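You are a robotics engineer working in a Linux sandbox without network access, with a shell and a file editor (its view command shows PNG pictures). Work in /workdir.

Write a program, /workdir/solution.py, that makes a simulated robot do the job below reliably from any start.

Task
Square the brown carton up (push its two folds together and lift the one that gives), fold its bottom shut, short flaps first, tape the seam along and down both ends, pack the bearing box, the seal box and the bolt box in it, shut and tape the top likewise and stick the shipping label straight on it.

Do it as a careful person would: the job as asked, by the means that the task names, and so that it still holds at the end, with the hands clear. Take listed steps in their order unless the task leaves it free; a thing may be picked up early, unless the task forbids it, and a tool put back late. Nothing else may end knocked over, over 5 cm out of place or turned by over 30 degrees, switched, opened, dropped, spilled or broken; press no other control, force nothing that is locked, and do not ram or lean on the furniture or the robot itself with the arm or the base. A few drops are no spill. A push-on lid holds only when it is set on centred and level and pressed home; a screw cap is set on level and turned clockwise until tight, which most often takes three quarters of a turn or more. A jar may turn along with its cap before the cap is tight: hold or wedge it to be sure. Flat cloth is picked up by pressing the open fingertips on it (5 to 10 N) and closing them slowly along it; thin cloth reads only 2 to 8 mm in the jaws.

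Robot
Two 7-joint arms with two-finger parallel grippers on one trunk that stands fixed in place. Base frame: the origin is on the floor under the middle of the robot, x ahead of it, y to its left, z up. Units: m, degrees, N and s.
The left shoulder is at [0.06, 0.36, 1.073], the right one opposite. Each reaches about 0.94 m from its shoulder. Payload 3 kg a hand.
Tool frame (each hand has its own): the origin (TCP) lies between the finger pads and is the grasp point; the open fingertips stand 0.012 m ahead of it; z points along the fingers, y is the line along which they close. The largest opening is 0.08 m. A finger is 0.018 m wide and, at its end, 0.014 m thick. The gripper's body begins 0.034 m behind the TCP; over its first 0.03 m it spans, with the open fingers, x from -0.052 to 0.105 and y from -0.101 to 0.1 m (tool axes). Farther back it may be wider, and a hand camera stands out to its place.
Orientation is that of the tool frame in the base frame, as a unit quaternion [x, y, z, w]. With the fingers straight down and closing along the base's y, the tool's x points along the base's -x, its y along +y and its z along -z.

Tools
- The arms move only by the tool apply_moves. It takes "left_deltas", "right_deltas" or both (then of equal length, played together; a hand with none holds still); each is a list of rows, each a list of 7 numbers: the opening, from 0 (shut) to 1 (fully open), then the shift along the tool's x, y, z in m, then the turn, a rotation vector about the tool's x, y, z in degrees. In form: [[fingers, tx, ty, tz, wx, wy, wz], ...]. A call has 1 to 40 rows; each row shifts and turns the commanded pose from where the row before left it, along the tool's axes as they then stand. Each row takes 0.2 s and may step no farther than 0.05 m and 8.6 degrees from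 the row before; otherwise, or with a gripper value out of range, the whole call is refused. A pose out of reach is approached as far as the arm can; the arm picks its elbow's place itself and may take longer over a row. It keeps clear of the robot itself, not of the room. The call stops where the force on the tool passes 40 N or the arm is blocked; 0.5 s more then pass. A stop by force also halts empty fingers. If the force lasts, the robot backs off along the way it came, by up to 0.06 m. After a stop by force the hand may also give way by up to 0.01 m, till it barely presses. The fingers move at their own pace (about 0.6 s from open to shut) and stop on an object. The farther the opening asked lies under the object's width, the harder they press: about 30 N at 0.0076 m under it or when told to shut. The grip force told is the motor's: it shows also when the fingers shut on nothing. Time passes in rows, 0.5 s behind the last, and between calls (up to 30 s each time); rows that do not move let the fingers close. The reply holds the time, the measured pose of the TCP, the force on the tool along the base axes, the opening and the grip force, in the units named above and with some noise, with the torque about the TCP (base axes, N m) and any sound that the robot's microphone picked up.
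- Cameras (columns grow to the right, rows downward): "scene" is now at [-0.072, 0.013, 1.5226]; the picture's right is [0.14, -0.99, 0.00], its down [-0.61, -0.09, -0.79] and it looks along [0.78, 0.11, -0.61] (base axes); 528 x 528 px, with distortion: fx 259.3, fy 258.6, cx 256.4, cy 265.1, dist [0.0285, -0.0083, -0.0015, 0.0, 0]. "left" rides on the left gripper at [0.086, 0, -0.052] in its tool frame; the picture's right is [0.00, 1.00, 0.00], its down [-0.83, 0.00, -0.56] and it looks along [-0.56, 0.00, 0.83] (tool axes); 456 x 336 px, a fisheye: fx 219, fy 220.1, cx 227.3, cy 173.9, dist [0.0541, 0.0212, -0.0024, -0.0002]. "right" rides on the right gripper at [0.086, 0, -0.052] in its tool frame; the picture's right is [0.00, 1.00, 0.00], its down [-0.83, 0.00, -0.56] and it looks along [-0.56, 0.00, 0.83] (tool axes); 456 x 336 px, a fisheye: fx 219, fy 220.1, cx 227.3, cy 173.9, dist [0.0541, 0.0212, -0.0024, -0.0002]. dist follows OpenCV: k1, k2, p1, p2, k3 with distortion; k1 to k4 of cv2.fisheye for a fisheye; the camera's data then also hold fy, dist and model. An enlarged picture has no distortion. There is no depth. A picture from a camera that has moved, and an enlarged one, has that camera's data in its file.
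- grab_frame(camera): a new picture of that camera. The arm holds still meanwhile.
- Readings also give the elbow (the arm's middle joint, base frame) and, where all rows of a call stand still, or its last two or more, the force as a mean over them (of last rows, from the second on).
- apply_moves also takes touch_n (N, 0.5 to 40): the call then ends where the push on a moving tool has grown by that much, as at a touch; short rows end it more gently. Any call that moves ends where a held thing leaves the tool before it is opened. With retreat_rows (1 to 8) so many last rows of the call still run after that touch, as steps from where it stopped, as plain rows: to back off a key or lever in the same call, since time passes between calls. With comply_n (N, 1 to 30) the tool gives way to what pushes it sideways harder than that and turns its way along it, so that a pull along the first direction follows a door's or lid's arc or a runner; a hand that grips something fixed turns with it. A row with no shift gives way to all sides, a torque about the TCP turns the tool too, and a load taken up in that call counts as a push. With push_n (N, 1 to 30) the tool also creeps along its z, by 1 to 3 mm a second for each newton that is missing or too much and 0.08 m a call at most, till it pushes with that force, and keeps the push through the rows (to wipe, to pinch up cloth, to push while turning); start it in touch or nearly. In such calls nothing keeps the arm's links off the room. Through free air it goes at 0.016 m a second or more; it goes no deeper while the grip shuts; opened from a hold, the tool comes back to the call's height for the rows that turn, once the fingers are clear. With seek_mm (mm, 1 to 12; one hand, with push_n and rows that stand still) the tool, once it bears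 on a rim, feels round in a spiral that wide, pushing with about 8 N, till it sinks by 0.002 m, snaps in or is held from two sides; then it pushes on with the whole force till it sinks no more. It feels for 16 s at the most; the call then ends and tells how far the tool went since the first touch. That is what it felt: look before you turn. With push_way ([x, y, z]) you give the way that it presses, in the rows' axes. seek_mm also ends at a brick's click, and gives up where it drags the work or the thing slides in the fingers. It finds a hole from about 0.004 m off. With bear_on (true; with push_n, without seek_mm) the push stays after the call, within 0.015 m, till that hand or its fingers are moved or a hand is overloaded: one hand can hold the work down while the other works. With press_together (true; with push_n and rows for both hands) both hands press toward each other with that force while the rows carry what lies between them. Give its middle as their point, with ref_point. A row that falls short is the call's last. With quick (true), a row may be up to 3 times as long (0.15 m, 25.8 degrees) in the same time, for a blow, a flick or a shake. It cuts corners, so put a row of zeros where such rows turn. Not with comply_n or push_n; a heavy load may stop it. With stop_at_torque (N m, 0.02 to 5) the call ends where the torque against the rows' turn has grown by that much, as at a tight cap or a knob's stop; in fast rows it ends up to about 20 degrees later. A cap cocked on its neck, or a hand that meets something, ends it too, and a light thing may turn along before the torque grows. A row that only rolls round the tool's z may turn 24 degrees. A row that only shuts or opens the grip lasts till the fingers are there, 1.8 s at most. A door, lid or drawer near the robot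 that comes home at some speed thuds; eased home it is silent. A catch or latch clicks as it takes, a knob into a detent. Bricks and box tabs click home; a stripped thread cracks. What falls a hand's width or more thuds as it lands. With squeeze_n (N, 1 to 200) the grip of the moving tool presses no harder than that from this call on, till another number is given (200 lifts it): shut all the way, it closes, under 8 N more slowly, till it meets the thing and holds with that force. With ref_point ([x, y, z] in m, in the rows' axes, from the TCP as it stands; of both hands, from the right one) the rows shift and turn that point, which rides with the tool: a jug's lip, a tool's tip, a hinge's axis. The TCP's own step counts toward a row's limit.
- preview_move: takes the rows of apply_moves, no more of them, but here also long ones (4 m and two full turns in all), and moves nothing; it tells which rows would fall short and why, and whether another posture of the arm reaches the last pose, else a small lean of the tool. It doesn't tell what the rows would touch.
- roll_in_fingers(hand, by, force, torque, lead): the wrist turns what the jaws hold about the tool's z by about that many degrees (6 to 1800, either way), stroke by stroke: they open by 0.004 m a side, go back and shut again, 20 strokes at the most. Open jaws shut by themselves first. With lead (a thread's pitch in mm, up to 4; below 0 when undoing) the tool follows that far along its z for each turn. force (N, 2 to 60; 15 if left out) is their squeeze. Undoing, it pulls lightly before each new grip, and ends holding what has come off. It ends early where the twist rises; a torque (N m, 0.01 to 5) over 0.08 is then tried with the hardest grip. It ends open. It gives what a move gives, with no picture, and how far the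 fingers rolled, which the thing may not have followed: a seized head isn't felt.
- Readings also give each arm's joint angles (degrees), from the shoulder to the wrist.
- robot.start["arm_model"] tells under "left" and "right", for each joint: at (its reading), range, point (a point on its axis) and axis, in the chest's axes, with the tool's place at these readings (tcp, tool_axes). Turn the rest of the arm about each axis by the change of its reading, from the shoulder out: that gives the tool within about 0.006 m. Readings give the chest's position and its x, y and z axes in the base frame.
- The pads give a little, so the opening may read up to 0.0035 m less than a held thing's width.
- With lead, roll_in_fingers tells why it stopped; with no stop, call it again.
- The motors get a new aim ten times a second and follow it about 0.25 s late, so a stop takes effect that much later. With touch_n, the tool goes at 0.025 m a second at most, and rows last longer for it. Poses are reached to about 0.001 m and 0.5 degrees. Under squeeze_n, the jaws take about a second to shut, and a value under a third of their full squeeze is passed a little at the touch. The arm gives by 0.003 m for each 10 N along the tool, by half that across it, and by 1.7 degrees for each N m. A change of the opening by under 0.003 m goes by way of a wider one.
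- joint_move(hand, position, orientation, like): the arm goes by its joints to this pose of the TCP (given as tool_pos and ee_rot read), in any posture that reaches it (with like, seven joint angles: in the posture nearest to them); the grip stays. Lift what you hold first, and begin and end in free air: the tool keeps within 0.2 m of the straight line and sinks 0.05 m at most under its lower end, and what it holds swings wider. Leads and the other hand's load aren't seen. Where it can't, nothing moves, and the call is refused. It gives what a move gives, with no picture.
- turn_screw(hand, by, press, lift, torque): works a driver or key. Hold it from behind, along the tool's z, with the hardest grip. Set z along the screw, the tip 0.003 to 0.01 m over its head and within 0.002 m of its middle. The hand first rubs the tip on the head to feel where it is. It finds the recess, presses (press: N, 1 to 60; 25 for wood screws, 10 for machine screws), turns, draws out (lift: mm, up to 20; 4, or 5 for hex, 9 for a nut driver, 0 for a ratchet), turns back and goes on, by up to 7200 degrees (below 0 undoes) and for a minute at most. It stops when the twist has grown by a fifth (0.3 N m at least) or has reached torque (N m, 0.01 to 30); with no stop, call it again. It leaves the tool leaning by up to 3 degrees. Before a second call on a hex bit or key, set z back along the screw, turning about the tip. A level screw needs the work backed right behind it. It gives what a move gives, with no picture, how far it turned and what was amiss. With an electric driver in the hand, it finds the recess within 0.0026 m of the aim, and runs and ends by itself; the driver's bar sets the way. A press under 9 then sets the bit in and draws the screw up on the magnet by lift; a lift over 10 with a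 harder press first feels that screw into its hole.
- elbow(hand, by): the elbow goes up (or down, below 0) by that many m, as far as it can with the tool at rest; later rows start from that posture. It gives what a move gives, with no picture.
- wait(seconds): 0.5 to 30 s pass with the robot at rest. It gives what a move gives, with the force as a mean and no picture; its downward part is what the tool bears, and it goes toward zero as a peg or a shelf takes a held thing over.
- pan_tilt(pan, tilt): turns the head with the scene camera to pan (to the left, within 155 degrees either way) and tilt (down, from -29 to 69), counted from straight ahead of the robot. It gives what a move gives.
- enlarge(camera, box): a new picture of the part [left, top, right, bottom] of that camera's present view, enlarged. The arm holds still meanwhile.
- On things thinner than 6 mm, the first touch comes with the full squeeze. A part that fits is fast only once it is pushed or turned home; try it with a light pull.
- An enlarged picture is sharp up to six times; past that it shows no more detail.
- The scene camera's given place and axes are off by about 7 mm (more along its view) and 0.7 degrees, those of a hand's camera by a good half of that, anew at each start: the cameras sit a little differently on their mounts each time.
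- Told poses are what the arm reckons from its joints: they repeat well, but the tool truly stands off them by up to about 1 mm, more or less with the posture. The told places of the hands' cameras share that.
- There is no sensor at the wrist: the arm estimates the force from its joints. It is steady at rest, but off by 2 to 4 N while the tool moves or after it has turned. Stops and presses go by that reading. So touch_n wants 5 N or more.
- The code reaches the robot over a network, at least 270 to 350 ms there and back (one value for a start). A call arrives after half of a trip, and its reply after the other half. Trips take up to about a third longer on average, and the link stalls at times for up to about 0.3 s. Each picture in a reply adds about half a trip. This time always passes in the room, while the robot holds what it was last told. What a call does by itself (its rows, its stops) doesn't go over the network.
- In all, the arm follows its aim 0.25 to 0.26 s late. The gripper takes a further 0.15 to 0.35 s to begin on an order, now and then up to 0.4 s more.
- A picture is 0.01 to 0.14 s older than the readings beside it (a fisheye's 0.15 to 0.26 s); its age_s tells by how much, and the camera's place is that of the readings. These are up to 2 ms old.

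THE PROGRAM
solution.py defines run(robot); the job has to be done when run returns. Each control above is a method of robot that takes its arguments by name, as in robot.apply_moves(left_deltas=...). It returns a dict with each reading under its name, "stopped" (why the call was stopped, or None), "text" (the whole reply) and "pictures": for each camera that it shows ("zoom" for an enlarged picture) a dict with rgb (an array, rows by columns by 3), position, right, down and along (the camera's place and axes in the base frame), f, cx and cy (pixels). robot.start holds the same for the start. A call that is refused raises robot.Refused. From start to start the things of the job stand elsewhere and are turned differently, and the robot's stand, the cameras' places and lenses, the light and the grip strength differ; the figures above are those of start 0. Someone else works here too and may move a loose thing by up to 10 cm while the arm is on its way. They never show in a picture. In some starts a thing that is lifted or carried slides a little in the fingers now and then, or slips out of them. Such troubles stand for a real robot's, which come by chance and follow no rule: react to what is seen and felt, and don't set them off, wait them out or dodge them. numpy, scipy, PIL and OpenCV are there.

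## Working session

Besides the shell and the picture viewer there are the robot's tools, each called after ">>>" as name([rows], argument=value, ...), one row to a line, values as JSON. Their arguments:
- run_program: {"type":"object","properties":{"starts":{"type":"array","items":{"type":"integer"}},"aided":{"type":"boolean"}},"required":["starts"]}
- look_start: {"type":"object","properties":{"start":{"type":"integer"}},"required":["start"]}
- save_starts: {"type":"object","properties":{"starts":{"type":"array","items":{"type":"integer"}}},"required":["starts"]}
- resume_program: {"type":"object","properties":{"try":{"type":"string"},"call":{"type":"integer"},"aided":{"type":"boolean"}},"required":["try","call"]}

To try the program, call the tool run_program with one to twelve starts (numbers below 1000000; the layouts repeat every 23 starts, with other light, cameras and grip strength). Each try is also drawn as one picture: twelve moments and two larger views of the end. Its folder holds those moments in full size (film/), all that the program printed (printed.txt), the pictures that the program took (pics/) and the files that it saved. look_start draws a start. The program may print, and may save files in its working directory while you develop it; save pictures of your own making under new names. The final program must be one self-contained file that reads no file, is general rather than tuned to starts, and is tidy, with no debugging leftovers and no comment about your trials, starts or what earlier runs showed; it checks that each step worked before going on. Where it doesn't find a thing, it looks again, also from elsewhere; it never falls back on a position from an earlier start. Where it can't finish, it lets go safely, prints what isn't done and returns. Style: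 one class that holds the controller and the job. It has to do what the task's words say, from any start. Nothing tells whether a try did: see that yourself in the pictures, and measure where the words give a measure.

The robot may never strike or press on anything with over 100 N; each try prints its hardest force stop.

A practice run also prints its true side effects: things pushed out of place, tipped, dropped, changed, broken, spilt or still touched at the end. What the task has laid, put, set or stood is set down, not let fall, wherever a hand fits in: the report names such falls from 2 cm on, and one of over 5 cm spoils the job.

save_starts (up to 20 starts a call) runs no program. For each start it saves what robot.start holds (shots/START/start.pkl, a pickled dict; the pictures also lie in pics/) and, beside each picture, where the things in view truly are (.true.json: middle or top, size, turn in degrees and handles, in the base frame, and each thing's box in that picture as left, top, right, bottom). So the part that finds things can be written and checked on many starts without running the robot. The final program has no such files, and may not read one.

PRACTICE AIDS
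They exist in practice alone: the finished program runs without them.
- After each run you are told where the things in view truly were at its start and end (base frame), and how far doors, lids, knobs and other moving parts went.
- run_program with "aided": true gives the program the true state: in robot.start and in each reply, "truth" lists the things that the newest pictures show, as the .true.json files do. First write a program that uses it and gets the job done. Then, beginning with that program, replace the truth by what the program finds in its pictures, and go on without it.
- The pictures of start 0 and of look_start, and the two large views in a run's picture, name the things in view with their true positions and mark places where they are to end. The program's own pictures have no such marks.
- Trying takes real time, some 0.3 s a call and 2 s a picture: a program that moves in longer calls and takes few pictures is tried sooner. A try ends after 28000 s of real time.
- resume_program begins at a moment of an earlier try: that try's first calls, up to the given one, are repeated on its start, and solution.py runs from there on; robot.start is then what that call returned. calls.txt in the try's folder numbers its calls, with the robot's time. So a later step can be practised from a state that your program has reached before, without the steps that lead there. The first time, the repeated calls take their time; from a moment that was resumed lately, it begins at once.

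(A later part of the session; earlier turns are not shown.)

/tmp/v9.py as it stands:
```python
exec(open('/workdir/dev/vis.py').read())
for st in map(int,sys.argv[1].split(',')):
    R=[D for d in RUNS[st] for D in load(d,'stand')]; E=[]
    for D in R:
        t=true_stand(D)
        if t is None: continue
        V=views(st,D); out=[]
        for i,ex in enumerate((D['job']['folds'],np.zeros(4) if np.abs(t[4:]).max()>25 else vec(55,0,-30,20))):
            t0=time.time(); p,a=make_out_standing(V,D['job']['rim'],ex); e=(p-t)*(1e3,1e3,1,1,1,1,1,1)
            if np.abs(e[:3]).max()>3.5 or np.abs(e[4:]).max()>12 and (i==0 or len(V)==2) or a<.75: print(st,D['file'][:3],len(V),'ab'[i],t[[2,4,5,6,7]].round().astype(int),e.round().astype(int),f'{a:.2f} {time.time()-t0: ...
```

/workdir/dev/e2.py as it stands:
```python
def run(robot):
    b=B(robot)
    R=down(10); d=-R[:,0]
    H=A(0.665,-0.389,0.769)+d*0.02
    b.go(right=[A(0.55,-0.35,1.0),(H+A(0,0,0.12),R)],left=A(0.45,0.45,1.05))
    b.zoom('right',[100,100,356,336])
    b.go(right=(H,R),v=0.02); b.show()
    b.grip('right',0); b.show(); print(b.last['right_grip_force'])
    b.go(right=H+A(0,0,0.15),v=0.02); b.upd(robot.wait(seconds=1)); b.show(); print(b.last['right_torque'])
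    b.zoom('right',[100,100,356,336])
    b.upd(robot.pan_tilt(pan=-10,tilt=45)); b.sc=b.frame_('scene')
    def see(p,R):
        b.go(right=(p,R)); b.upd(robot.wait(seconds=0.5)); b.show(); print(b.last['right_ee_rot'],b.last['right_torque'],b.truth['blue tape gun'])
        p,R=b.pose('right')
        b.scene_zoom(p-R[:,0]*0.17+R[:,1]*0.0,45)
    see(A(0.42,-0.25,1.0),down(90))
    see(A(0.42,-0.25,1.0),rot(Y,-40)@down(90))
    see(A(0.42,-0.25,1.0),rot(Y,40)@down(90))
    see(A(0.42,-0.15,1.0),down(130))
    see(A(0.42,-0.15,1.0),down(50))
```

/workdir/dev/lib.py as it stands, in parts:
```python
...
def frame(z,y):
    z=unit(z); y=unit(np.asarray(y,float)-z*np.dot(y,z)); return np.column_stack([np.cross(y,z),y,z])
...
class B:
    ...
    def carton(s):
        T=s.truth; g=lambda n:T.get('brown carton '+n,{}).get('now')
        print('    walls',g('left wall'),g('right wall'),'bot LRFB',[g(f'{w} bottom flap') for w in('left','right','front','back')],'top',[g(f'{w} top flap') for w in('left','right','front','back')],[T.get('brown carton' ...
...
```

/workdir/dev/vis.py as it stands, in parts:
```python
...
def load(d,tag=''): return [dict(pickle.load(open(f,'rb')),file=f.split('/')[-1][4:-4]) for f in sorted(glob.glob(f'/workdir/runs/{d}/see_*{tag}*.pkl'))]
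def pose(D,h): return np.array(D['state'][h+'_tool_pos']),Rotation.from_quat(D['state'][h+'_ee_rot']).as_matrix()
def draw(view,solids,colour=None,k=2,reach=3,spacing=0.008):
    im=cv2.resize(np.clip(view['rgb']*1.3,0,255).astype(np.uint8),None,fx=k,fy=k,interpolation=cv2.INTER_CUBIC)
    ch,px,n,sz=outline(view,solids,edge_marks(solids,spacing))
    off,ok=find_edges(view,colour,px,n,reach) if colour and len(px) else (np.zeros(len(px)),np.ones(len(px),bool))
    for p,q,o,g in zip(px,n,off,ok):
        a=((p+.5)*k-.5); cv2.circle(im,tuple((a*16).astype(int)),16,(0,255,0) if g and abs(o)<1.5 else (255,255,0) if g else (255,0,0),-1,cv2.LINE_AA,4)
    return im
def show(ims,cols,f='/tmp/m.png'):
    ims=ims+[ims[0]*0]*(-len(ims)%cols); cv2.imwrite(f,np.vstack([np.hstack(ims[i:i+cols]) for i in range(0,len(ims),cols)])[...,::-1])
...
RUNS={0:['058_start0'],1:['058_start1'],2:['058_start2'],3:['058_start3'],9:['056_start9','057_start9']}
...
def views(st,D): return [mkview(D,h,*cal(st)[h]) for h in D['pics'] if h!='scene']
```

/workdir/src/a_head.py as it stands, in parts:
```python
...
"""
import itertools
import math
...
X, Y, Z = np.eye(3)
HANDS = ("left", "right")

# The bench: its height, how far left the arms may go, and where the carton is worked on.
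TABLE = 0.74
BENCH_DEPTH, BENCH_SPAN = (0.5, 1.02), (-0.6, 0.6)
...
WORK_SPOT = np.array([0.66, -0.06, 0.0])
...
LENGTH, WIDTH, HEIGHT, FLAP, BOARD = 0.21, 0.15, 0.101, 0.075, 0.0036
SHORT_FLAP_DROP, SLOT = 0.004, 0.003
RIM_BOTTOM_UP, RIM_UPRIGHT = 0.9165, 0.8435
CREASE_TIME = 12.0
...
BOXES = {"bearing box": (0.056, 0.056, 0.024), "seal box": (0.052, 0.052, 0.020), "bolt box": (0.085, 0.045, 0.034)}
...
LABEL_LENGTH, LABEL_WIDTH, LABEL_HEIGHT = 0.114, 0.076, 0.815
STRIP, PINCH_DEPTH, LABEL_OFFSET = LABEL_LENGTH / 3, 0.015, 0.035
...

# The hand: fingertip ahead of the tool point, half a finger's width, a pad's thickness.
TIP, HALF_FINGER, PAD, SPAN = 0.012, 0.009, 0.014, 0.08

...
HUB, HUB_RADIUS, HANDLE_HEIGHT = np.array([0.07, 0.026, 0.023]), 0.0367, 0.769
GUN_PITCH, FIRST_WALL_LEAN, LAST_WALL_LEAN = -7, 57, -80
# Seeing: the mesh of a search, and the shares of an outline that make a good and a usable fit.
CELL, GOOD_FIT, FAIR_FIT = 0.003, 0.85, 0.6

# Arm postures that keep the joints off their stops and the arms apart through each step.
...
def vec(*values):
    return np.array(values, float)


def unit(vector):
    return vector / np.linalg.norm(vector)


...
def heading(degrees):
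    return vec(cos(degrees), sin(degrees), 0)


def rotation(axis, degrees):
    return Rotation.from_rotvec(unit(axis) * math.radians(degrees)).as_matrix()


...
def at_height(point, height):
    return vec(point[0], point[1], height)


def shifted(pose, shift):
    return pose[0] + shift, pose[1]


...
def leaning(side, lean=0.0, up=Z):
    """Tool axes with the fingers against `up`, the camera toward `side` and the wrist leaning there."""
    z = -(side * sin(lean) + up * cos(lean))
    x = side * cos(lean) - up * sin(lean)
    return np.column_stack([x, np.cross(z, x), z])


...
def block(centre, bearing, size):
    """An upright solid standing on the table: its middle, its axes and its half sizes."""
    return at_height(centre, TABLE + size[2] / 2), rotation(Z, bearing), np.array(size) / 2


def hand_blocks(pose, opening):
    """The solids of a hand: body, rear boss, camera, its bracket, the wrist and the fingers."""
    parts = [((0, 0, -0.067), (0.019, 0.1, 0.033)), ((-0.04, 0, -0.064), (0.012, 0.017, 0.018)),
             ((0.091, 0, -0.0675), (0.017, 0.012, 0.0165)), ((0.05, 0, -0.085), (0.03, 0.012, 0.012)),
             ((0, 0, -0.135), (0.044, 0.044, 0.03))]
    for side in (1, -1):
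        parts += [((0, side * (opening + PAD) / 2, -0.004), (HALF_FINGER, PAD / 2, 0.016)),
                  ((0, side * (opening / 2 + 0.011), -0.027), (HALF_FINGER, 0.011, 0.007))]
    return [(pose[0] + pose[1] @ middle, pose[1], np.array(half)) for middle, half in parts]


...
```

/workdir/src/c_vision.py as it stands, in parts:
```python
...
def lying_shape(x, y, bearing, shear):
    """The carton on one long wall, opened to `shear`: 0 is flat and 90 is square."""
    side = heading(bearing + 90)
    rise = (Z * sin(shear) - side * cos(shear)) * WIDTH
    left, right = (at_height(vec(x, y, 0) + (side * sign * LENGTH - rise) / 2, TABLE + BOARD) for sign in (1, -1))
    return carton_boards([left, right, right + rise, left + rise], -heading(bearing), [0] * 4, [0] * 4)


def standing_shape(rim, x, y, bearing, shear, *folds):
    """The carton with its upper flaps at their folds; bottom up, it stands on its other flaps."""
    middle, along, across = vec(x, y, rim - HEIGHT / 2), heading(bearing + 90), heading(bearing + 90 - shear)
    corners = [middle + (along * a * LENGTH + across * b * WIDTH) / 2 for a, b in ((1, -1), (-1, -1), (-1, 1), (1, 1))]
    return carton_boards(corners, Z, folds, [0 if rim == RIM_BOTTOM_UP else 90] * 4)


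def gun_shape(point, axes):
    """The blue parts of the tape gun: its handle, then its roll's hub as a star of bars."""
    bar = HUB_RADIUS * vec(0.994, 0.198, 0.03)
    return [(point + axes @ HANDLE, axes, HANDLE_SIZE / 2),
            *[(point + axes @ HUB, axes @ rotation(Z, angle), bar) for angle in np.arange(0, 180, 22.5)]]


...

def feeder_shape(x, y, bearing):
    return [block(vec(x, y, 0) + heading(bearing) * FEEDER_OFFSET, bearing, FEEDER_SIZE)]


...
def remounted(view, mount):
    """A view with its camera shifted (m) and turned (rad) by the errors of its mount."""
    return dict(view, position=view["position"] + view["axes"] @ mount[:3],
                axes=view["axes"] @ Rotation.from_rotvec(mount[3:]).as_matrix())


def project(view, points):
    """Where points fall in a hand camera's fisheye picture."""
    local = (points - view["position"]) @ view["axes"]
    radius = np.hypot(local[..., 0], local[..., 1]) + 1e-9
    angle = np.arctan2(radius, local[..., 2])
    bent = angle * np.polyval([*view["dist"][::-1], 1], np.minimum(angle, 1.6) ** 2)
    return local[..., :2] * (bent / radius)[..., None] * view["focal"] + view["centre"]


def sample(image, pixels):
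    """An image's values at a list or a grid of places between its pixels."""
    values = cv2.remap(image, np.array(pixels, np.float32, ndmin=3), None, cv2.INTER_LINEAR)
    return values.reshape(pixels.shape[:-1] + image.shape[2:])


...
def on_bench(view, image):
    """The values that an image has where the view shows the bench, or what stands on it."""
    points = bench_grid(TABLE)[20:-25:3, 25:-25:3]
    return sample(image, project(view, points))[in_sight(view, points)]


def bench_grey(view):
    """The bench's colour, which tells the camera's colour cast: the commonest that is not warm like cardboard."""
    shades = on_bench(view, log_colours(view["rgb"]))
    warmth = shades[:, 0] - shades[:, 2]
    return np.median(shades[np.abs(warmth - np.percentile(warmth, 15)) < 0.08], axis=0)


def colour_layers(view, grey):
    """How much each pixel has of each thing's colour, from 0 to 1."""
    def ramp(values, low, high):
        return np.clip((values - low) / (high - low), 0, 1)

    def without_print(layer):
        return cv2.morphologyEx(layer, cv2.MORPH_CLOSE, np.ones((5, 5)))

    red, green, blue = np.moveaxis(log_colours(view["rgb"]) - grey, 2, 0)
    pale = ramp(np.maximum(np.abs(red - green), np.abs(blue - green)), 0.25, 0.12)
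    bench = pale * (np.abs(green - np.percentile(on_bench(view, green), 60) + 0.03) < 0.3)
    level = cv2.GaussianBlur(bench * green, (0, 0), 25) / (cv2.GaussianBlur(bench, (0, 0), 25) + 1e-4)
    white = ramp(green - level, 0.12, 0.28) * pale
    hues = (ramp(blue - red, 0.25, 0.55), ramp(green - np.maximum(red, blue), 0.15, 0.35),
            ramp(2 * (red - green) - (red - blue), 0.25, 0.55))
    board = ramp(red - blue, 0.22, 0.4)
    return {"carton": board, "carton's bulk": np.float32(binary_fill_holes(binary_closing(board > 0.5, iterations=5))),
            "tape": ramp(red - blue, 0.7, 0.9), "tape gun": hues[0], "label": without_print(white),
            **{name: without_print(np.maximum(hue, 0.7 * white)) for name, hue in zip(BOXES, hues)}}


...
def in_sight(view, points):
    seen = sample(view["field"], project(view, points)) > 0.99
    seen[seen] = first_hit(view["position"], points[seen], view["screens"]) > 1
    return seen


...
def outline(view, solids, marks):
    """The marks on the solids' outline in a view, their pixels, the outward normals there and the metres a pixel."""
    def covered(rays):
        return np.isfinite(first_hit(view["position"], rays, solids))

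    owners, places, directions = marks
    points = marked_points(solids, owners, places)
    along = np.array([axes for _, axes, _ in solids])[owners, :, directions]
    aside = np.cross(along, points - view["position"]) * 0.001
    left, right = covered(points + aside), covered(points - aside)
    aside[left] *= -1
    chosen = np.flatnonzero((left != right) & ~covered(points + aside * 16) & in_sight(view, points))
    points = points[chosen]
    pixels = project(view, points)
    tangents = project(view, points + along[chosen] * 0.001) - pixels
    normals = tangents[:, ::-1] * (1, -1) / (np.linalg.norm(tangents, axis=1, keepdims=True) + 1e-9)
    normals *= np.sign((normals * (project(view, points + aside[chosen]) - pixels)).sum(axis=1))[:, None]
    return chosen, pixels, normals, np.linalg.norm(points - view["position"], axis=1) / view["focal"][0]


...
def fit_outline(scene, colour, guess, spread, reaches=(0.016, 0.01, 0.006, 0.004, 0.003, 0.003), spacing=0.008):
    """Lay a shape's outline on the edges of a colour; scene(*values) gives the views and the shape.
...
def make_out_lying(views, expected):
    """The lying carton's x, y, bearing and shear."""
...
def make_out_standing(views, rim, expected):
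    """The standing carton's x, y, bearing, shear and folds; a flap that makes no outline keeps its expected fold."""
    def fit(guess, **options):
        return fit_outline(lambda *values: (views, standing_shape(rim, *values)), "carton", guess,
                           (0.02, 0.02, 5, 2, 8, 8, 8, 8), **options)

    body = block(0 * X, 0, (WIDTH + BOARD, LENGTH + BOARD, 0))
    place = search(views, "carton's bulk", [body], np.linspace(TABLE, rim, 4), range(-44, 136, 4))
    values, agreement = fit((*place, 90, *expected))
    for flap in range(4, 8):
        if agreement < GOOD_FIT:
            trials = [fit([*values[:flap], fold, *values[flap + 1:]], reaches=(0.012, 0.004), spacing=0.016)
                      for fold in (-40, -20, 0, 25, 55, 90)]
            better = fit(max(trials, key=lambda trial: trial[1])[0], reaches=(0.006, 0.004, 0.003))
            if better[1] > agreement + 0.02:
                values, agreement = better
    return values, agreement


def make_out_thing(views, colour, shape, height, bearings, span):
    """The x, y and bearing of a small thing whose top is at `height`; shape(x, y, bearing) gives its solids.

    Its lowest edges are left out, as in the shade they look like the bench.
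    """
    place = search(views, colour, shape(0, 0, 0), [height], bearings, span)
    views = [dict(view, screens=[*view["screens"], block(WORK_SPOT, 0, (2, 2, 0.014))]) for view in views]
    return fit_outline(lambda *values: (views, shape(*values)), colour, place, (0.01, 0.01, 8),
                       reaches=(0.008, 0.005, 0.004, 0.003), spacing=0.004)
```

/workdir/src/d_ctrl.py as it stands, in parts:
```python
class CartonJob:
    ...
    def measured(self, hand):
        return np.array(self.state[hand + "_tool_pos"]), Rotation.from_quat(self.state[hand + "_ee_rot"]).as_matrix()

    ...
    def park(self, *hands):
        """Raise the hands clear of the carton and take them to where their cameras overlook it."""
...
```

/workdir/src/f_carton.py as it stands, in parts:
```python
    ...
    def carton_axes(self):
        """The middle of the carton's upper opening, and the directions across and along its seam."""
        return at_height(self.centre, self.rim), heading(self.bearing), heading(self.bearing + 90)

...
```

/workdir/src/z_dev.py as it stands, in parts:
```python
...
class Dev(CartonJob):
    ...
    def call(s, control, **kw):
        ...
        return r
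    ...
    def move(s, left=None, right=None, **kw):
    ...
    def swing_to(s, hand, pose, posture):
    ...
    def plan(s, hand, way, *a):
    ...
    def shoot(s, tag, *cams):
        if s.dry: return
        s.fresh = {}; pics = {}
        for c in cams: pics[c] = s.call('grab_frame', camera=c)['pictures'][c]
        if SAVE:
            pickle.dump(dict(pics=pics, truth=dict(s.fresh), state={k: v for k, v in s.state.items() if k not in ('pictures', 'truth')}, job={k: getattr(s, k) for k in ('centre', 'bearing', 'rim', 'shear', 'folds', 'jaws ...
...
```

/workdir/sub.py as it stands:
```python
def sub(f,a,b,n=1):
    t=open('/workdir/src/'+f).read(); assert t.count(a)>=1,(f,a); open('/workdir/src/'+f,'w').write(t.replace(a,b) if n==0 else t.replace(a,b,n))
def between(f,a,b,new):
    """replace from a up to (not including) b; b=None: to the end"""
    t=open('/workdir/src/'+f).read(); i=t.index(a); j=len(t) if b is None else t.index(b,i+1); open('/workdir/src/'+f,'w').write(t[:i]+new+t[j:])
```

View /tmp/m.png

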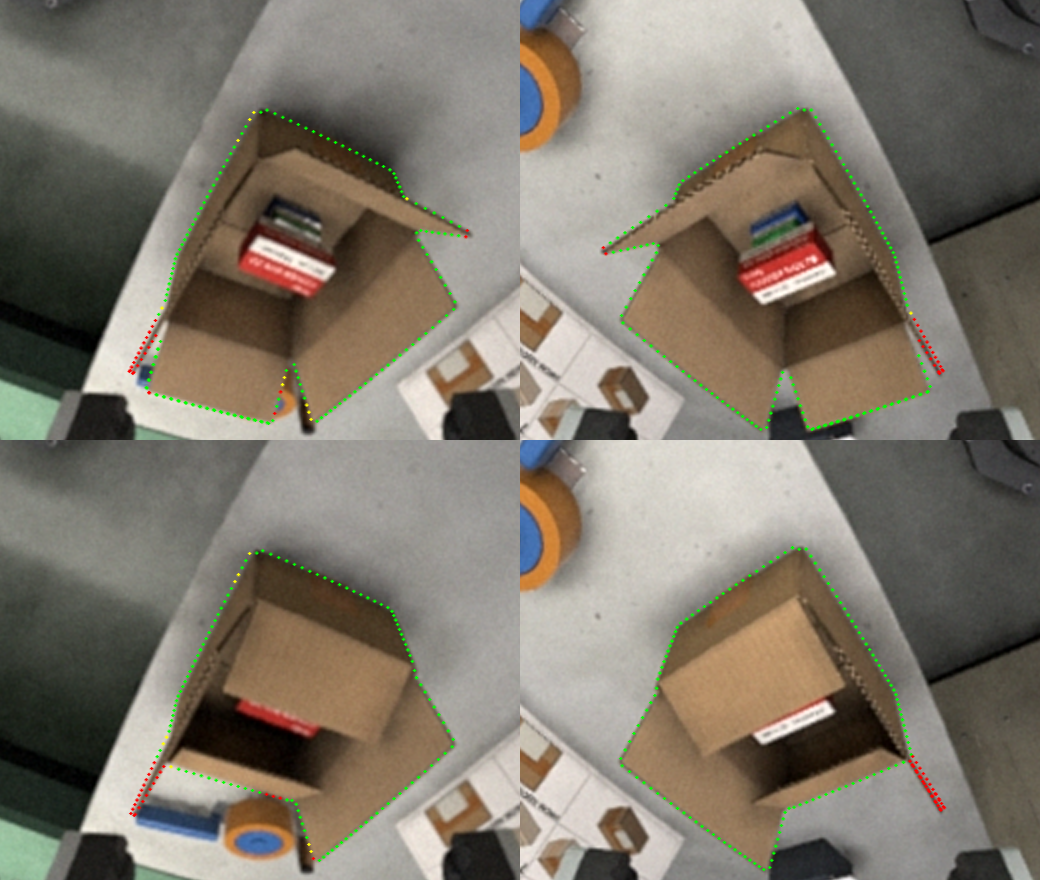

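```bash
cd /workdir; cat > /tmp/e.py <<'EOF'
from sub import *
sub('c_vision.py','''    chosen = np.flatnonzero((left != right) & ~covered(points + aside * 16) & in_sight(view, points))
''','''    clear_cut = covered(points - aside * 16) & ~covered(points + aside * 16)
    chosen = np.flatnonzero((left != right) & clear_cut & in_sight(view, points))
''')
EOF
PYTHONPATH=. python3 /tmp/e.py; sed -i "s/for i,ex in enumerate((D\['job'\]\['folds'\],.*/for i,ex in enumerate((D['job']['folds'],)):/" /tmp/v9.py; (python3 /tmp/v9.py 1,3 > /tmp/a.txt &  python3 /tmp/v9.py 2,9 > /tmp/b.txt; wait); cat /tmp/a.txt /tmp/b.txt | tr -s ' '; cat /tmp/v3.py | cut -c1-330
cat > /tmp/v10.py <<'EOF'
exec(open('/workdir/dev/vis.py').read())
ims=[]
for st,tag,k in((1,'held',0),(9,'held',0),(1,'label',0),(9,'label',0)):
    D=[D for d in RUNS[st] for D in load(d,tag)][k]; V=views(st,D); p,R=pose(D,'right')
    ims+=[draw(V[0],gun_shape(p,R@leaning(-X,GUN_PITCH).T),'tape gun',k=1,spacing=.004) if tag=='held' else V[0]['rgb'].astype(np.uint8)]
show(ims,2)
EOF
python3 /tmp/v10.py; grep -h "gun in hand" runs/05[6-9]*/log.txt
```

```text
3 007 1 a [65 90 90 90 90] [ 2 3 -2 1 0 15 -40 0] 0.83 1.6s
9 007 1 a [64 90 90 90 90] [ 2 2 -1 1 0 -6 -43 0] 0.81 1.6s
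9 024 2 a [ 1 -15 -16 -36 -36] [ 2 2 0 -2 18 1 0 1] 0.94 1.2s
9 025 2 a [ 2 -15 -16 64 64] [ 2 1 0 -2 110 1 12 -5] 0.97 1.5s
exec(open('/workdir/dev/vis.py').read())
out={}
for st in (0,1,2,3,9):
    R=load(f'060_start{st}'); pal={h:palette(mkview(R[0],h)) for h in HANDS}; T=true_lying(R[0]['truth'])
    for use in ([0,1,3],[0,1,2,3],range(5)):
        V=[(i,mkview(R[k],h,pal[h])) for k in use for i,h in enumerate(HANDS)]; sp=[.003]*3+[.007]*3
        p,a=fit_outline(lambda v:([rem(w,v[3+6*i:9+6*i]) for i,w in V],lying_shape(*v[:3],2)),'card',[*T[:3]+(.004,.004,1),*[0]*12],[.02,.02,5,*sp,*sp],spacing=.012)
        e=((p[:3]-T[:3])*(1000,1000,1)).round(1); k=vec(1e3,1e3,1e3,57.3,57.3,57.3)
        print(st,len(use),e,'%.2f'%a,*[str((p[3+6*i:9+6*i]*k).round(1)).replace('  ',' ') for i in(0,1)]); out[st,6]=p[3:].reshape(2,6)
pickle.dump(out,open('/tmp/mounts.pkl','wb'))
    gun in hand: handle [ 0.0589  0.0004 -0.0005] centre [-0.0341  0.0168 -0.0003]
    gun in hand: handle [ 0.0592  0.0001 -0.0002] centre [-0.0339  0.0175  0.0016]
    gun in hand: handle [ 0.0609  0.0003 -0.0001] centre [-0.0332  0.0172  0.0009]
    gun in hand: handle [0.061  0.0001 0.0005] centre [-0.0321  0.0171  0.0009]
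    gun in hand: handle [ 0.0592  0.0004 -0.0008] centre [-0.0349  0.017  -0.0002]
    gun in hand: handle [0.0598 0.0009 0.0001] centre [-0.0343  0.0176  0.0008]
    gun in hand: handle [ 0.0601  0.0002 -0.0016] centre [-0.034   0.0173 -0.0011]
    gun in hand: handle [ 0.0588 -0.0004  0.0056] centre [-0.0339  0.0164 -0.0036]
```

View /tmp/m.png

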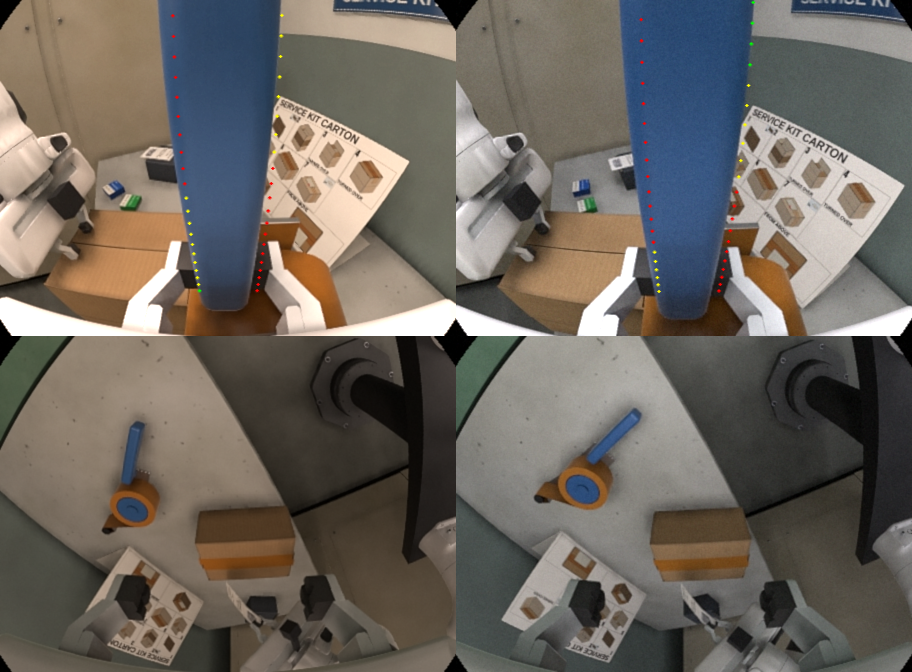

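```bash
cd /workdir; cat dry.sh; sed -n 1,200p dev/fake.py 2>/dev/null | head -70; ls dev exp; python3 - <<'EOF'
import pickle,glob
s=pickle.load(open('/workdir/shots/0/start.pkl','rb')); print({k:(v if k!='rgb' else v.shape) for k,v in s['pictures']['scene'].items()})
for n in range(9):
    s=pickle.load(open(f'/workdir/shots/{n}/start.pkl','rb')); print(n,s['head pan, tilt'],s['left_tool_pos'],s['right_tool_pos'],s['chest position'])
EOF
cat runs/058_start1/pics/*zoom*.json | head -c 700
```

```text
#!/bin/bash
cd /tmp; rm -f log.txt; python3 - "$@" <<'P'
import sys,runpy; sys.path.insert(0,'/workdir/dev'); import dry, numpy as np
G=runpy.run_path('/workdir/solution.py'); Dev=G['Dev']; G=Dev.move.__globals__; r=dry.Dry()
Dev.give=lambda s,h:np.array([0,.01 if h=='left' else -.01,0])
def pto(s,st,inw): s.roll_tape(np.array(st)+np.array([*inw,0])*0.005); return np.array([*inw,0])*0.005
Dev.press_tape_on=pto
op=Dev.pack_box
def pack(s,n): r.held=G['BOXES'][n][1]; op(s,n); r.held=.022
Dev.pack_box=pack
try: G['run'](r)
finally: print(open('log.txt').read())
P
dev:
box.py
dry.py
e1.py
e10.py
e11.py
e12.py
e13.py
e14.py
e15.py
e16.py
e17.py
e18.py
e19.py
e2.py
e20.py
e21.py
e22.py
e23.py
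e24.py
e25.py
e26.py
e27.py
e3.py
e4.py
e5.py
e6.py
e7.py
e8.py
e9.py
gun.py
kin.py
layouts.py
legs.py
lib.py
p1.py
p2.py
p3.py
p4.py
p5.py
p6.py
p7.py
p8.py
pair.py
plan.py
sq.py
sq2.py
vis.py
viz.py

exp:
x1.py
x2.py
x3.py
x4.py
x5.py
x6.py
x7.py
{'position': array([-0.072 ,  0.013 ,  1.5226]), 'right': array([ 0.1398, -0.9902,  0.    ]), 'down': array([-0.6066, -0.0856, -0.7904]), 'along': array([ 0.7826,  0.1105, -0.6126]), 'f': 259.3, 'cx': 256.4, 'cy': 265.1, 'fy': 258.6, 'dist': array([ 0.0285, -0.0083, -0.0015,  0.    ,  0.    ]), 'model': 'radial', 'age_s': 0.03, 'rgb': (528, 528, 3)}
0 [8.0, 37.8] [0.5403, 0.3276, 1.0446] [0.5091, -0.1327, 1.0021] [0.0, -0.0, 1.0731]
1 [21.1, 52.6] [0.5279, 0.3451, 1.0299] [0.6553, -0.1424, 1.0533] [-0.0001, 0.0001, 1.073]
2 [18.1, 40.5] [0.4088, 0.3244, 1.0454] [0.5517, -0.1575, 1.0699] [-0.0, -0.0002, 1.073]
3 [12.7, 45.3] [0.4171, 0.3201, 1.0645] [0.5442, -0.101, 0.9807] [-0.0001, 0.0001, 1.073]
4 [7.6, 41.2] [0.5329, 0.336, 1.0551] [0.4829, -0.0546, 1.0212] [0.0001, 0.0001, 1.073]
5 [11.9, 42.2] [0.516, 0.438, 0.9826] [0.4083, -0.0434, 1.0606] [-0.0, 0.0, 1.0731]
6 [13.1, 45.1] [0.5815, 0.3263, 1.0657] [0.4808, -0.0655, 1.0058] [0.0001, 0.0002, 1.0729]
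7 [9.3, 35.4] [0.4957, 0.2814, 1.0835] [0.5744, -0.1953, 1.0282] [0.0, 0.0, 1.0729]
8 [7.2, 34.9] [0.56, 0.3319, 1.0622] [0.5051, -0.1079, 0.9851] [0.0001, 0.0, 1.0729]
{"position": [-0.0898, 0.0286, 1.5003], "right": [0.3604, -0.9328, 0.0], "down": [-0.7407, -0.2862, -0.6078], "along": [0.567, 0.2191, -0.7941], "f": 1218.7, "cx": -212.0, "cy": 464.7, "age_s": 0.044}{"position": [-0.0898, 0.0286, 1.5003], "right": [0.3604, -0.9328, 0.0], "down": [-0.7407, -0.2862, -0.6079], "along": [0.567, 0.2191, -0.794], "f": 1218.7, "cx": -212.0, "cy": 464.7, "age_s": 0.047}{"position": [-0.0901, 0.0287, 1.5003], "right": [0.3604, -0.9328, 0.0001], "down": [-0.7406, -0.2862, -0.608], "along": [0.5672, 0.2191, -0.7939], "f": 1218.7, "cx": -212.0, "cy": 464.7, "age_s": 0.032}{"position": [-0.09, 0.0287, 1.5003], "right": [0.3604, -0.9328, 0.0001], "down": [-0.7406, -0.286
```

```bash
cd /workdir; cp -r src src_ctx8; cat dev/dry.py; cat > src/e_see.py <<'EOF'

    # ------------------------------------------------------------------------ seeing

    def screens(self, camera):
        """The parts of the arms that may hide something from a camera."""
        solids = []
        for hand in HANDS:
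            point, axes = self.measured(hand)
            parts = hand_blocks((point, axes), self.opening(hand))
            wrist, elbow = point - axes[:, 2] * WRIST, np.array(self.state[hand + "_elbow"])
            solids += parts[-4:] if hand == camera else [*parts, beam(wrist, elbow, 0.09)]
        return [(middle, axes, half + 0.003) for middle, axes, half in solids]

    def view(self, camera):
        """A new picture, sorted by colours: of a hand's camera, or of the middle of the head's."""
        if camera in HANDS:
            picture = self.call("grab_frame", camera=camera)["pictures"][camera]
            rows, columns = np.indices(picture["rgb"].shape[:2])
            aside, down = columns - picture["cx"], rows - picture["cy"]
            field = (np.hypot(aside, down) < 245) & (down < 142 - 0.0008 * aside ** 2)
        else:
            picture = self.call("enlarge", camera=camera, box=[174, 174, 354, 354])["pictures"]["zoom"]
            field = np.ones(picture["rgb"].shape[:2])
        view = {"position": np.array(picture["position"]), "centre": vec(picture["cx"], picture["cy"]),
                "axes": np.column_stack([picture["right"], picture["down"], picture["along"]]),
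                "focal": vec(picture["f"], picture.get("fy", picture["f"])),
                "dist": picture["dist"] if camera in HANDS else PLAIN_LENS,
                "rgb": np.float32(picture["rgb"]), "field": np.float32(field), "screens": self.screens(camera)}
        if camera not in self.greys:
            self.greys[camera] = bench_grey(view)
        return dict(remounted(view, self.mounts[camera]), **colour_layers(view, self.greys[camera]))

    def calibrate(self):
        """Measure how the cameras sit on their mounts, from many views of the flat carton."""
        def scene(x, y, bearing, *errors):
            mounts = dict(zip(CAMERAS, np.reshape(errors, (3, 6))))
            return [remounted(view, mounts[camera]) for camera, view in views], lying_shape(x, y, bearing, 2)

        self.call("pan_tilt", pan=-5, tilt=44)
        self.find_lying_carton()
        views = [(camera, self.view(camera)) for camera in CAMERAS]
        for left, right, height in ((65, -165, 1.0), (110, -110, 0.94), (165, -65, 1.0)):
            self.move(*[(at_height(WORK_SPOT + heading(azimuth) * 0.16, height), leaning(heading(azimuth), 5))
                        for azimuth in (left, right)])
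            views += [(hand, self.view(hand)) for hand in HANDS]
        spread = np.repeat([0.003, 0.007, 0.003, 0.007, 0.007, 0.012], 3)
        values, agreement = fit_outline(scene, "carton", (*self.centre[:2], self.bearing, *np.zeros(18)),
                                        (0.02, 0.02, 5, *spread), (0.02, 0.012, 0.008, 0.005, 0.003, 0.003), 0.012)
        if agreement < GOOD_FIT:
            raise RuntimeError("the views of the carton do not agree")
        self.mounts = dict(zip(CAMERAS, values[3:].reshape(3, 6)))

    def find(self, name, hands, make_out):
        """Make a thing out from where the hands are or, failing that, from places round about."""
        home = {hand: self.aim[hand] for hand in hands}
        for shift in (None, vec(-0.07, 0, 0.03), vec(0, 0.08, -0.02), vec(0, -0.08, -0.02)):
            if shift is not None:
                self.move(**{hand: shifted(pose, shift) for hand, pose in home.items()})
            self.views = [self.view(hand) for hand in hands]
            values, agreement = make_out(self.views)
            if shift is not None:
                self.move(**home)
            if agreement > FAIR_FIT:
                return values
        raise RuntimeError(f"the {name} is not to be seen")

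    def confirm(self, name, camera, solids):
        """Glance at a thing before touching it, unless it has been doubted and then seen again at this place."""
        def scene(x, y):
            return views, [(middle + (x, y, 0), axes, half) for middle, axes, half in solids]

        if np.linalg.norm(solids[0][0] - self.doubted) < 0.005:
            return
        views = [self.view(camera)]
        shift, agreement = fit_outline(scene, name, (0, 0), (0.01, 0.01), (0.008, 0.005, 0.004), 0.005)
        if agreement < 0.45 or np.linalg.norm(shift) > 0.007:
            self.doubted = solids[0][0]
            raise RuntimeError(f"the {name} has moved")

    def carton_shape(self):
        if self.rim == RIM_LYING:
            return lying_shape(*self.centre[:2], self.bearing, self.shear)
        return standing_shape(self.rim, *self.centre[:2], self.bearing, self.shear, *self.folds)

    def find_lying_carton(self):
        self.park()
        x, y, self.bearing, self.shear = self.find("carton", HANDS, lambda views: make_out_lying(views, self.shear))
        self.centre = vec(x, y, 0)

    def find_carton(self, hands=HANDS):
        self.park(*hands)
        x, y, self.bearing, self.shear, *folds = self.find(
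            "carton", hands, lambda views: make_out_standing(views, self.rim, self.folds))
        self.centre, self.folds = vec(x, y, 0), np.array(folds)

    def overlook(self, hand):
        """Take a hand's camera over its side of the bench."""
        pose = (vec(0.70, 0.27 if hand == "left" else -0.36, TABLE + 0.32), leaning(-X, -12))
        self.swing_to(hand, pose, self.plan(hand, [pose])[0])

    def find_gun(self):
        """The tape gun's grasp point and bearing."""
        self.overlook("right")
        x, y, bearing = self.find("tape gun", ["right"], make_out_gun)
        return vec(x, y, HANDLE_HEIGHT), bearing

    def find_label(self):
        self.overlook("left")
        x, y, bearing = self.find("label", ["left"], make_out_label)
        self.label = (vec(x, y, LABEL_HEIGHT), bearing)

    def find_boxes(self):
        """Find the feeder by its label, and the boxes that are not yet packed."""
        self.find_label()
        feeder, self.boxes = feeder_shape(*self.label[0][:2], self.label[1]), {}
        for name in BOXES:
            if name not in self.packed:
                x, y, bearing = self.find(name, ["left"], lambda views: make_out_box(hidden_by(feeder, views), name))
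                self.boxes[name] = (vec(x, y, 0), bearing)

    def handle_in_hand(self):
        """Where the held gun's handle shows in the tool's frame: its grasp point and its axes."""
        def in_tool(x, y, z, pitch, yaw):
            return vec(x, y, z), rotation(Y, pitch) @ rotation(Z, yaw) @ leaning(-X, GUN_PITCH).T

        def scene(*values):
            grasp, sides = in_tool(*values)
            return views, gun_shape(point + axes @ grasp, axes @ sides)[:1]

        views, (point, axes) = [self.view("right")], self.measured("right")
        values, agreement = fit_outline(scene, "tape gun", np.zeros(5), (0.01, 0.003, 0.005, 8, 2),
                                        (0.012, 0.008, 0.005, 0.003, 0.002, 0.002), 0.002)
        if agreement < FAIR_FIT:
            raise RuntimeError("the tape gun does not sit in the hand")
        return in_tool(*values)

    def label_in_hand(self):
        """Where the label that hangs over the carton is pinched, and its axes there, in the tool's frame."""
        def in_tool(along, aside, twist):
            point, axes = self.label_hold
            return point + axes @ vec(along, aside, 0), axes @ rotation(Z, twist)

        def make_out(views):
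            def scene(along, aside, twist, droop):
                pinch, sides = in_tool(along, aside, twist)
                return views, hanging_shape(point + axes @ pinch, axes @ sides, droop)

            return fit_outline(scene, "not carton", (0, 0, 0, 10), (0.005, 0.005, 8, 5), spacing=0.003)

        point, axes = self.measured("left")
        return in_tool(*self.find("held label", ["right"], make_out)[:3])

    def is_packed(self, name):
        """Whether the last views of the carton show a box's colour through its opening."""
        top, across, along = self.carton_axes()
        grid = np.stack(np.meshgrid(*[np.linspace(-0.48, 0.48, 60)] * 2), -1)
        opening = top + grid @ [along * LENGTH, across * WIDTH]
        return any(np.mean(sample(view[name], project(view, opening)) > 0.85) > 0.004 for view in self.views)

    def is_taped(self):
        """Whether the last views of the carton show tape on both sides of its seam and down both ends."""
        top, across, along = self.carton_axes()
        end = along * (LENGTH / 2 + BOARD)
        runs = ((top + Z * BOARD - end * 0.9, top + Z * BOARD + end * 0.9),
                *[(top + side - Z * 0.005, top + side - Z * 0.03) for side in (end, -end)])
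        strips = [np.array([np.linspace(*run, 20) + across * aside for aside in (-0.008, 0.008)]) for run in runs]
        return all(any(np.mean(sample(view["tape"], project(view, strip))) > 0.7 for view in self.views)
                   for strip in strips)
EOF
cat > /tmp/e.py <<'EOF'
from sub import *
A='a_head.py'
sub(A,'import itertools','import contextlib\nimport itertools')
sub(A,'HANDS = ("left", "right")\n','HANDS = ("left", "right")\nCAMERAS = (*HANDS, "scene")\nATTEMPTS = 5\n')
sub(A,'RIM_BOTTOM_UP, RIM_UPRIGHT = 0.9165, 0.8435','RIM_LYING, RIM_BOTTOM_UP, RIM_UPRIGHT = 0.915, 0.9165, 0.8435')
sub(A,'''# The hand: fingertip ahead of the tool point, half a finger's width, a pad's thickness.
TIP, HALF_FINGER, PAD, SPAN = 0.012, 0.009, 0.014, 0.08''','''# The hand: fingertip ahead of the tool point, wrist behind it, half a finger's width, its thickness, the full opening.
TIP, WRIST, HALF_FINGER, PAD, SPAN = 0.012, 0.207, 0.009, 0.014, 0.08''')
sub(A,'''CELL, GOOD_FIT, FAIR_FIT = 0.003, 0.85, 0.6
''','''CELL, GOOD_FIT, FAIR_FIT = 0.003, 0.78, 0.6

# A lens without distortion, written as a fisheye: the series of the tangent.
PLAIN_LENS = (1 / 3, 2 / 15, 17 / 315, 62 / 2835)
''')
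sub(A,'''def hand_blocks''','''def beam(start, end, radius):
    """A square solid round the line between two points."""
    along = unit(end - start)
    aside = unit(np.cross(along, Y))
    return ((start + end) / 2, np.column_stack([along, aside, np.cross(along, aside)]),
            vec(np.linalg.norm(end - start) / 2 + radius / 2, radius, radius))


def hand_blocks''')
C='c_vision.py'
sub(C,'''def feeder_shape''','''def hanging_shape(pinch, axes, droop):
    """The label held by its first strip, with the other two hanging down from it by `droop`."""
    fold, hanging = pinch + axes[:, 0] * (STRIP - PINCH_DEPTH), axes @ rotation(Y, droop)
    return [(fold - axes[:, 0] * STRIP / 2, axes, vec(STRIP / 2, LABEL_WIDTH / 2, 0.0002)),
            (fold + hanging[:, 0] * STRIP, hanging, vec(STRIP, LABEL_WIDTH / 2, 0.0002))]


def feeder_shape''')
sub(C,'''def project(view, points):
    """Where points fall in a hand camera's fisheye picture."""''','''def hidden_by(solids, views):
    return [dict(view, screens=[*view["screens"], *solids]) for view in views]


def project(view, points):
    """Where points fall in a view's picture."""''')
sub(C,'np.percentile(on_bench(view, green), 60)','np.percentile([0, *on_bench(view, green)], 60)')
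sub(C,'''    return {"carton": board, "carton's bulk": np.float32(binary_fill_holes(binary_closing(board > 0.5, iterations=5))),
''','''    return {"carton": board, "not carton": 1 - board,
            "carton's bulk": np.float32(binary_fill_holes(binary_closing(board > 0.5, iterations=5))),
''')
sub(C,'if better[1] > agreement + 0.02','if better[1] > agreement + 0.04')
sub(C,'''    views = [dict(view, screens=[*view["screens"], block(WORK_SPOT, 0, (2, 2, 0.014))]) for view in views]
''','''    views = hidden_by([block(WORK_SPOT, 0, (2, 2, 0.014))], views)
''')
sub(C,'def make_out_thing(views, colour, shape, height, bearings, span):','def make_out_thing(views, colour, shape, height, bearings, span=BENCH_SPAN):')
open('/workdir/src/'+C,'a').write('''

def make_out_gun(views):
    return make_out_thing(views, "tape gun", lambda x, y, bearing: gun_shape(vec(x, y, HANDLE_HEIGHT), rotation(Z, bearing)),
                          HANDLE_HEIGHT + 0.018, range(-180, 180, 5), (BENCH_SPAN[0], 0.05))


def make_out_label(views):
    return make_out_thing(views, "label", label_shape, LABEL_HEIGHT, range(-75, 76, 5), (0.1, BENCH_SPAN[1]))


def make_out_box(views, name):
    size = BOXES[name]
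    return make_out_thing(views, name, lambda x, y, bearing: [block(vec(x, y, 0), bearing, size)], TABLE + size[2],
                          range(0, 180, 6), (-0.15, BENCH_SPAN[1]))
''')
EOF
PYTHONPATH=. python3 /tmp/e.py
```

```text
"""kinematic stand-in for the robot: min-norm tracking + clearances"""
import sys; sys.path.insert(0,'/workdir/dev')
import numpy as np, pickle
from scipy.spatial.transform import Rotation as Rot
from kin import ARM
HS=('left','right')
def step(arm,q,p,R,its=5):
    for i in range(its):
        a,B,Pt,Ax=arm.fk(q,True)
        e=np.r_[p-a,0.3*Rot.from_matrix(R@B.T).as_rotvec()]
        if np.linalg.norm(e)<2e-5: break
        J=np.vstack([np.cross(Ax,a-Pt).T,0.3*Ax.T]); w=np.ones(7)
        for k in range(3):
            d=np.degrees((J*w).T@np.linalg.solve((J*w)@J.T+1e-4*np.eye(6),e))
            bad=((q+d<arm.rng[:,0])|(q+d>arm.rng[:,1]))&(w>0)
            if not bad.any(): break
            w[bad]=0
        q=np.clip(q+d,arm.rng[:,0],arm.rng[:,1])
    a,B=arm.fk(q)
    return q,np.linalg.norm(p-a)+0.1*Rot.from_matrix(R@B.T).magnitude()
def balls(arm,q):
    p,R,P,Ax=arm.fk(q,True); out=[]
    seg=lambda a,b,r,n:[(*(a+(b-a)*k/(n-1)),r) for k in range(n)]
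    out+=seg(P[0],P[2],0.07,4)+seg(P[3],P[4],0.065,7)+[(*P[3],0.09),(*P[6],0.055)]+seg(p-R[:,2]*0.13,p-R[:,2]*0.25,0.05,3)
    out+=seg(p+R@[0,-0.075,-0.065],p+R@[0,0.075,-0.065],0.033,5)+[(*(p+R@[0.09,0,-0.068]),0.024),(*(p+R@[-0.04,0,-0.064]),0.022)]
    g=np.sign(P[0][1]); out+=[(*(P[5]+Ax[4]*b-Ax[5]*a*g),0.056) for b,a in((0,.04),(0,.075),(.07,.06),(.14,.04))]
    return np.array(out)
class Refused(Exception): pass
class Dry:
    Refused=Refused; held=0.022
    def __init__(s,q=None,start=9):
        st=pickle.load(open(f'/workdir/shots/{start}/start.pkl','rb'))
        s.q={h:np.array(q[h] if q else st[h+'_joint angles'],float) for h in HS}; s.g={h:1 for h in HS}; s.t=0
        s.cmd={h:ARM[h].fk(s.q[h]) for h in HS}; s.reset(); s.start=dict(s.reply(),arm_model=st['arm_model'])
    def reset(s): s.st=dict(lm=999,rm=999,lj=0,rj=0,lq4=999,rq4=999,ely=0,gap=9,err=0,lq6=999,rq6=999)
    def note(s):
        st=s.st
        for h in HS:
            a=ARM[h]; m=np.minimum(s.q[h]-a.rng[:,0],a.rng[:,1]-s.q[h])
            if m.min()<st[h[0]+'m']: st[h[0]+'m']=m.min(); st[h[0]+'j']=m.argmin()+1
            st[h[0]+'q4']=min(st[h[0]+'q4'],s.q[h][3]); st[h[0]+'q6']=min(st[h[0]+'q6'],s.q[h][5])
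        st['ely']=max(st['ely'],ARM['left'].fk(s.q['left'],True)[2][3][1])
        a,b=[balls(ARM[h],s.q[h]) for h in HS]
        st['gap']=min(st['gap'],(np.linalg.norm(a[:,None,:3]-b[None,:,:3],axis=2)-a[:,None,3]-b[None,:,3]).min())
    def report(s,tag=''):
        t=s.st; o=f"{tag:14s} marg L{t['lm']:.0f}(j{t['lj']}) R{t['rm']:.0f}(j{t['rj']}) q4 {t['lq4']:.0f}/{t['rq4']:.0f} q6 {t['lq6']:.0f}/{t['rq6']:.0f} ely {t['ely']:.2f} gap {t['gap']*1000:.0f} err {t['err']*1000:.0f} | "+' '.join(str(np.round(s.q[h]).astype(int).tolist()).replace(' ','') for h in HS); s.reset(); return o
    def reply(s):
        r={'t':s.t,'stopped':None,'text':'','chest position':[0,0,1.073],'chest axes':np.eye(3).tolist()}
        for h in HS:
            p,R,P,_=ARM[h].fk(s.q[h],True)
            r.update({h+'_tool_pos':p.tolist(),h+'_ee_rot':Rot.from_matrix(R).as_quat().tolist(),h+'_force':[0,0,0],h+'_torque':[0,0,0],h+'_opening':max(s.held,0.08*s.g[h]),h+'_grip_force':0,h+'_joint angles':s.q[h].tolist(),h+'_elbow':P[3].tolist()})
        return r
    def apply_moves(s,left_deltas=None,right_deltas=None,**kw):
        rows={h:d for h,d in zip(HS,(left_deltas,right_deltas)) if d}
        for i in range(len(next(iter(rows.values())))):
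            for h,d in rows.items():
                r=d[i]; assert np.linalg.norm(r[1:4])<=0.0501 and np.linalg.norm(r[4:])<=8.61,('row too long',h,i,r)
                p,R=s.cmd[h]; s.cmd[h]=(p+R@r[1:4],R@Rot.from_rotvec(r[4:],degrees=True).as_matrix()); s.g[h]=r[0]
                s.q[h],e=step(ARM[h],s.q[h],*s.cmd[h]); s.st['err']=max(s.st['err'],e)
            s.note(); s.t+=0.2
        s.t+=0.9; return s.reply()
    def wait(s,seconds): s.t+=seconds; return s.reply()
    def elbow(s,hand,by):
        arm=ARM[hand]; z=lambda q:arm.fk(q,True)[2][3][2]; q=s.q[hand]; goal=z(q)+by
        for k in range(150):
            a,B,Pt,Ax=arm.fk(q,True); n=np.linalg.svd(np.vstack([np.cross(Ax,a-Pt).T,Ax.T]))[2][-1]*2
            if (z(q+n)-z(q))*by<0: n=-n
            q2,e=step(arm,q+n,*s.cmd[hand])
            if (z(q2)-z(q))*np.sign(by)<2e-5 or e>1e-3 or arm.marg(q2)<2: break
            q=q2
            if (z(q)-goal)*by>=0: break
        s.q[hand]=q; s.note(); return s.reply()
    def joint_move(s,hand,position,orientation,like=None):
        s.cmd[hand]=(np.array(position),Rot.from_quat(orientation).as_matrix())
        s.q[hand],e=step(ARM[hand],np.array(s.q[hand] if like is None else like,float),*s.cmd[hand],30); s.st['err']=max(s.st['err'],e); s.note(); return s.reply()
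```

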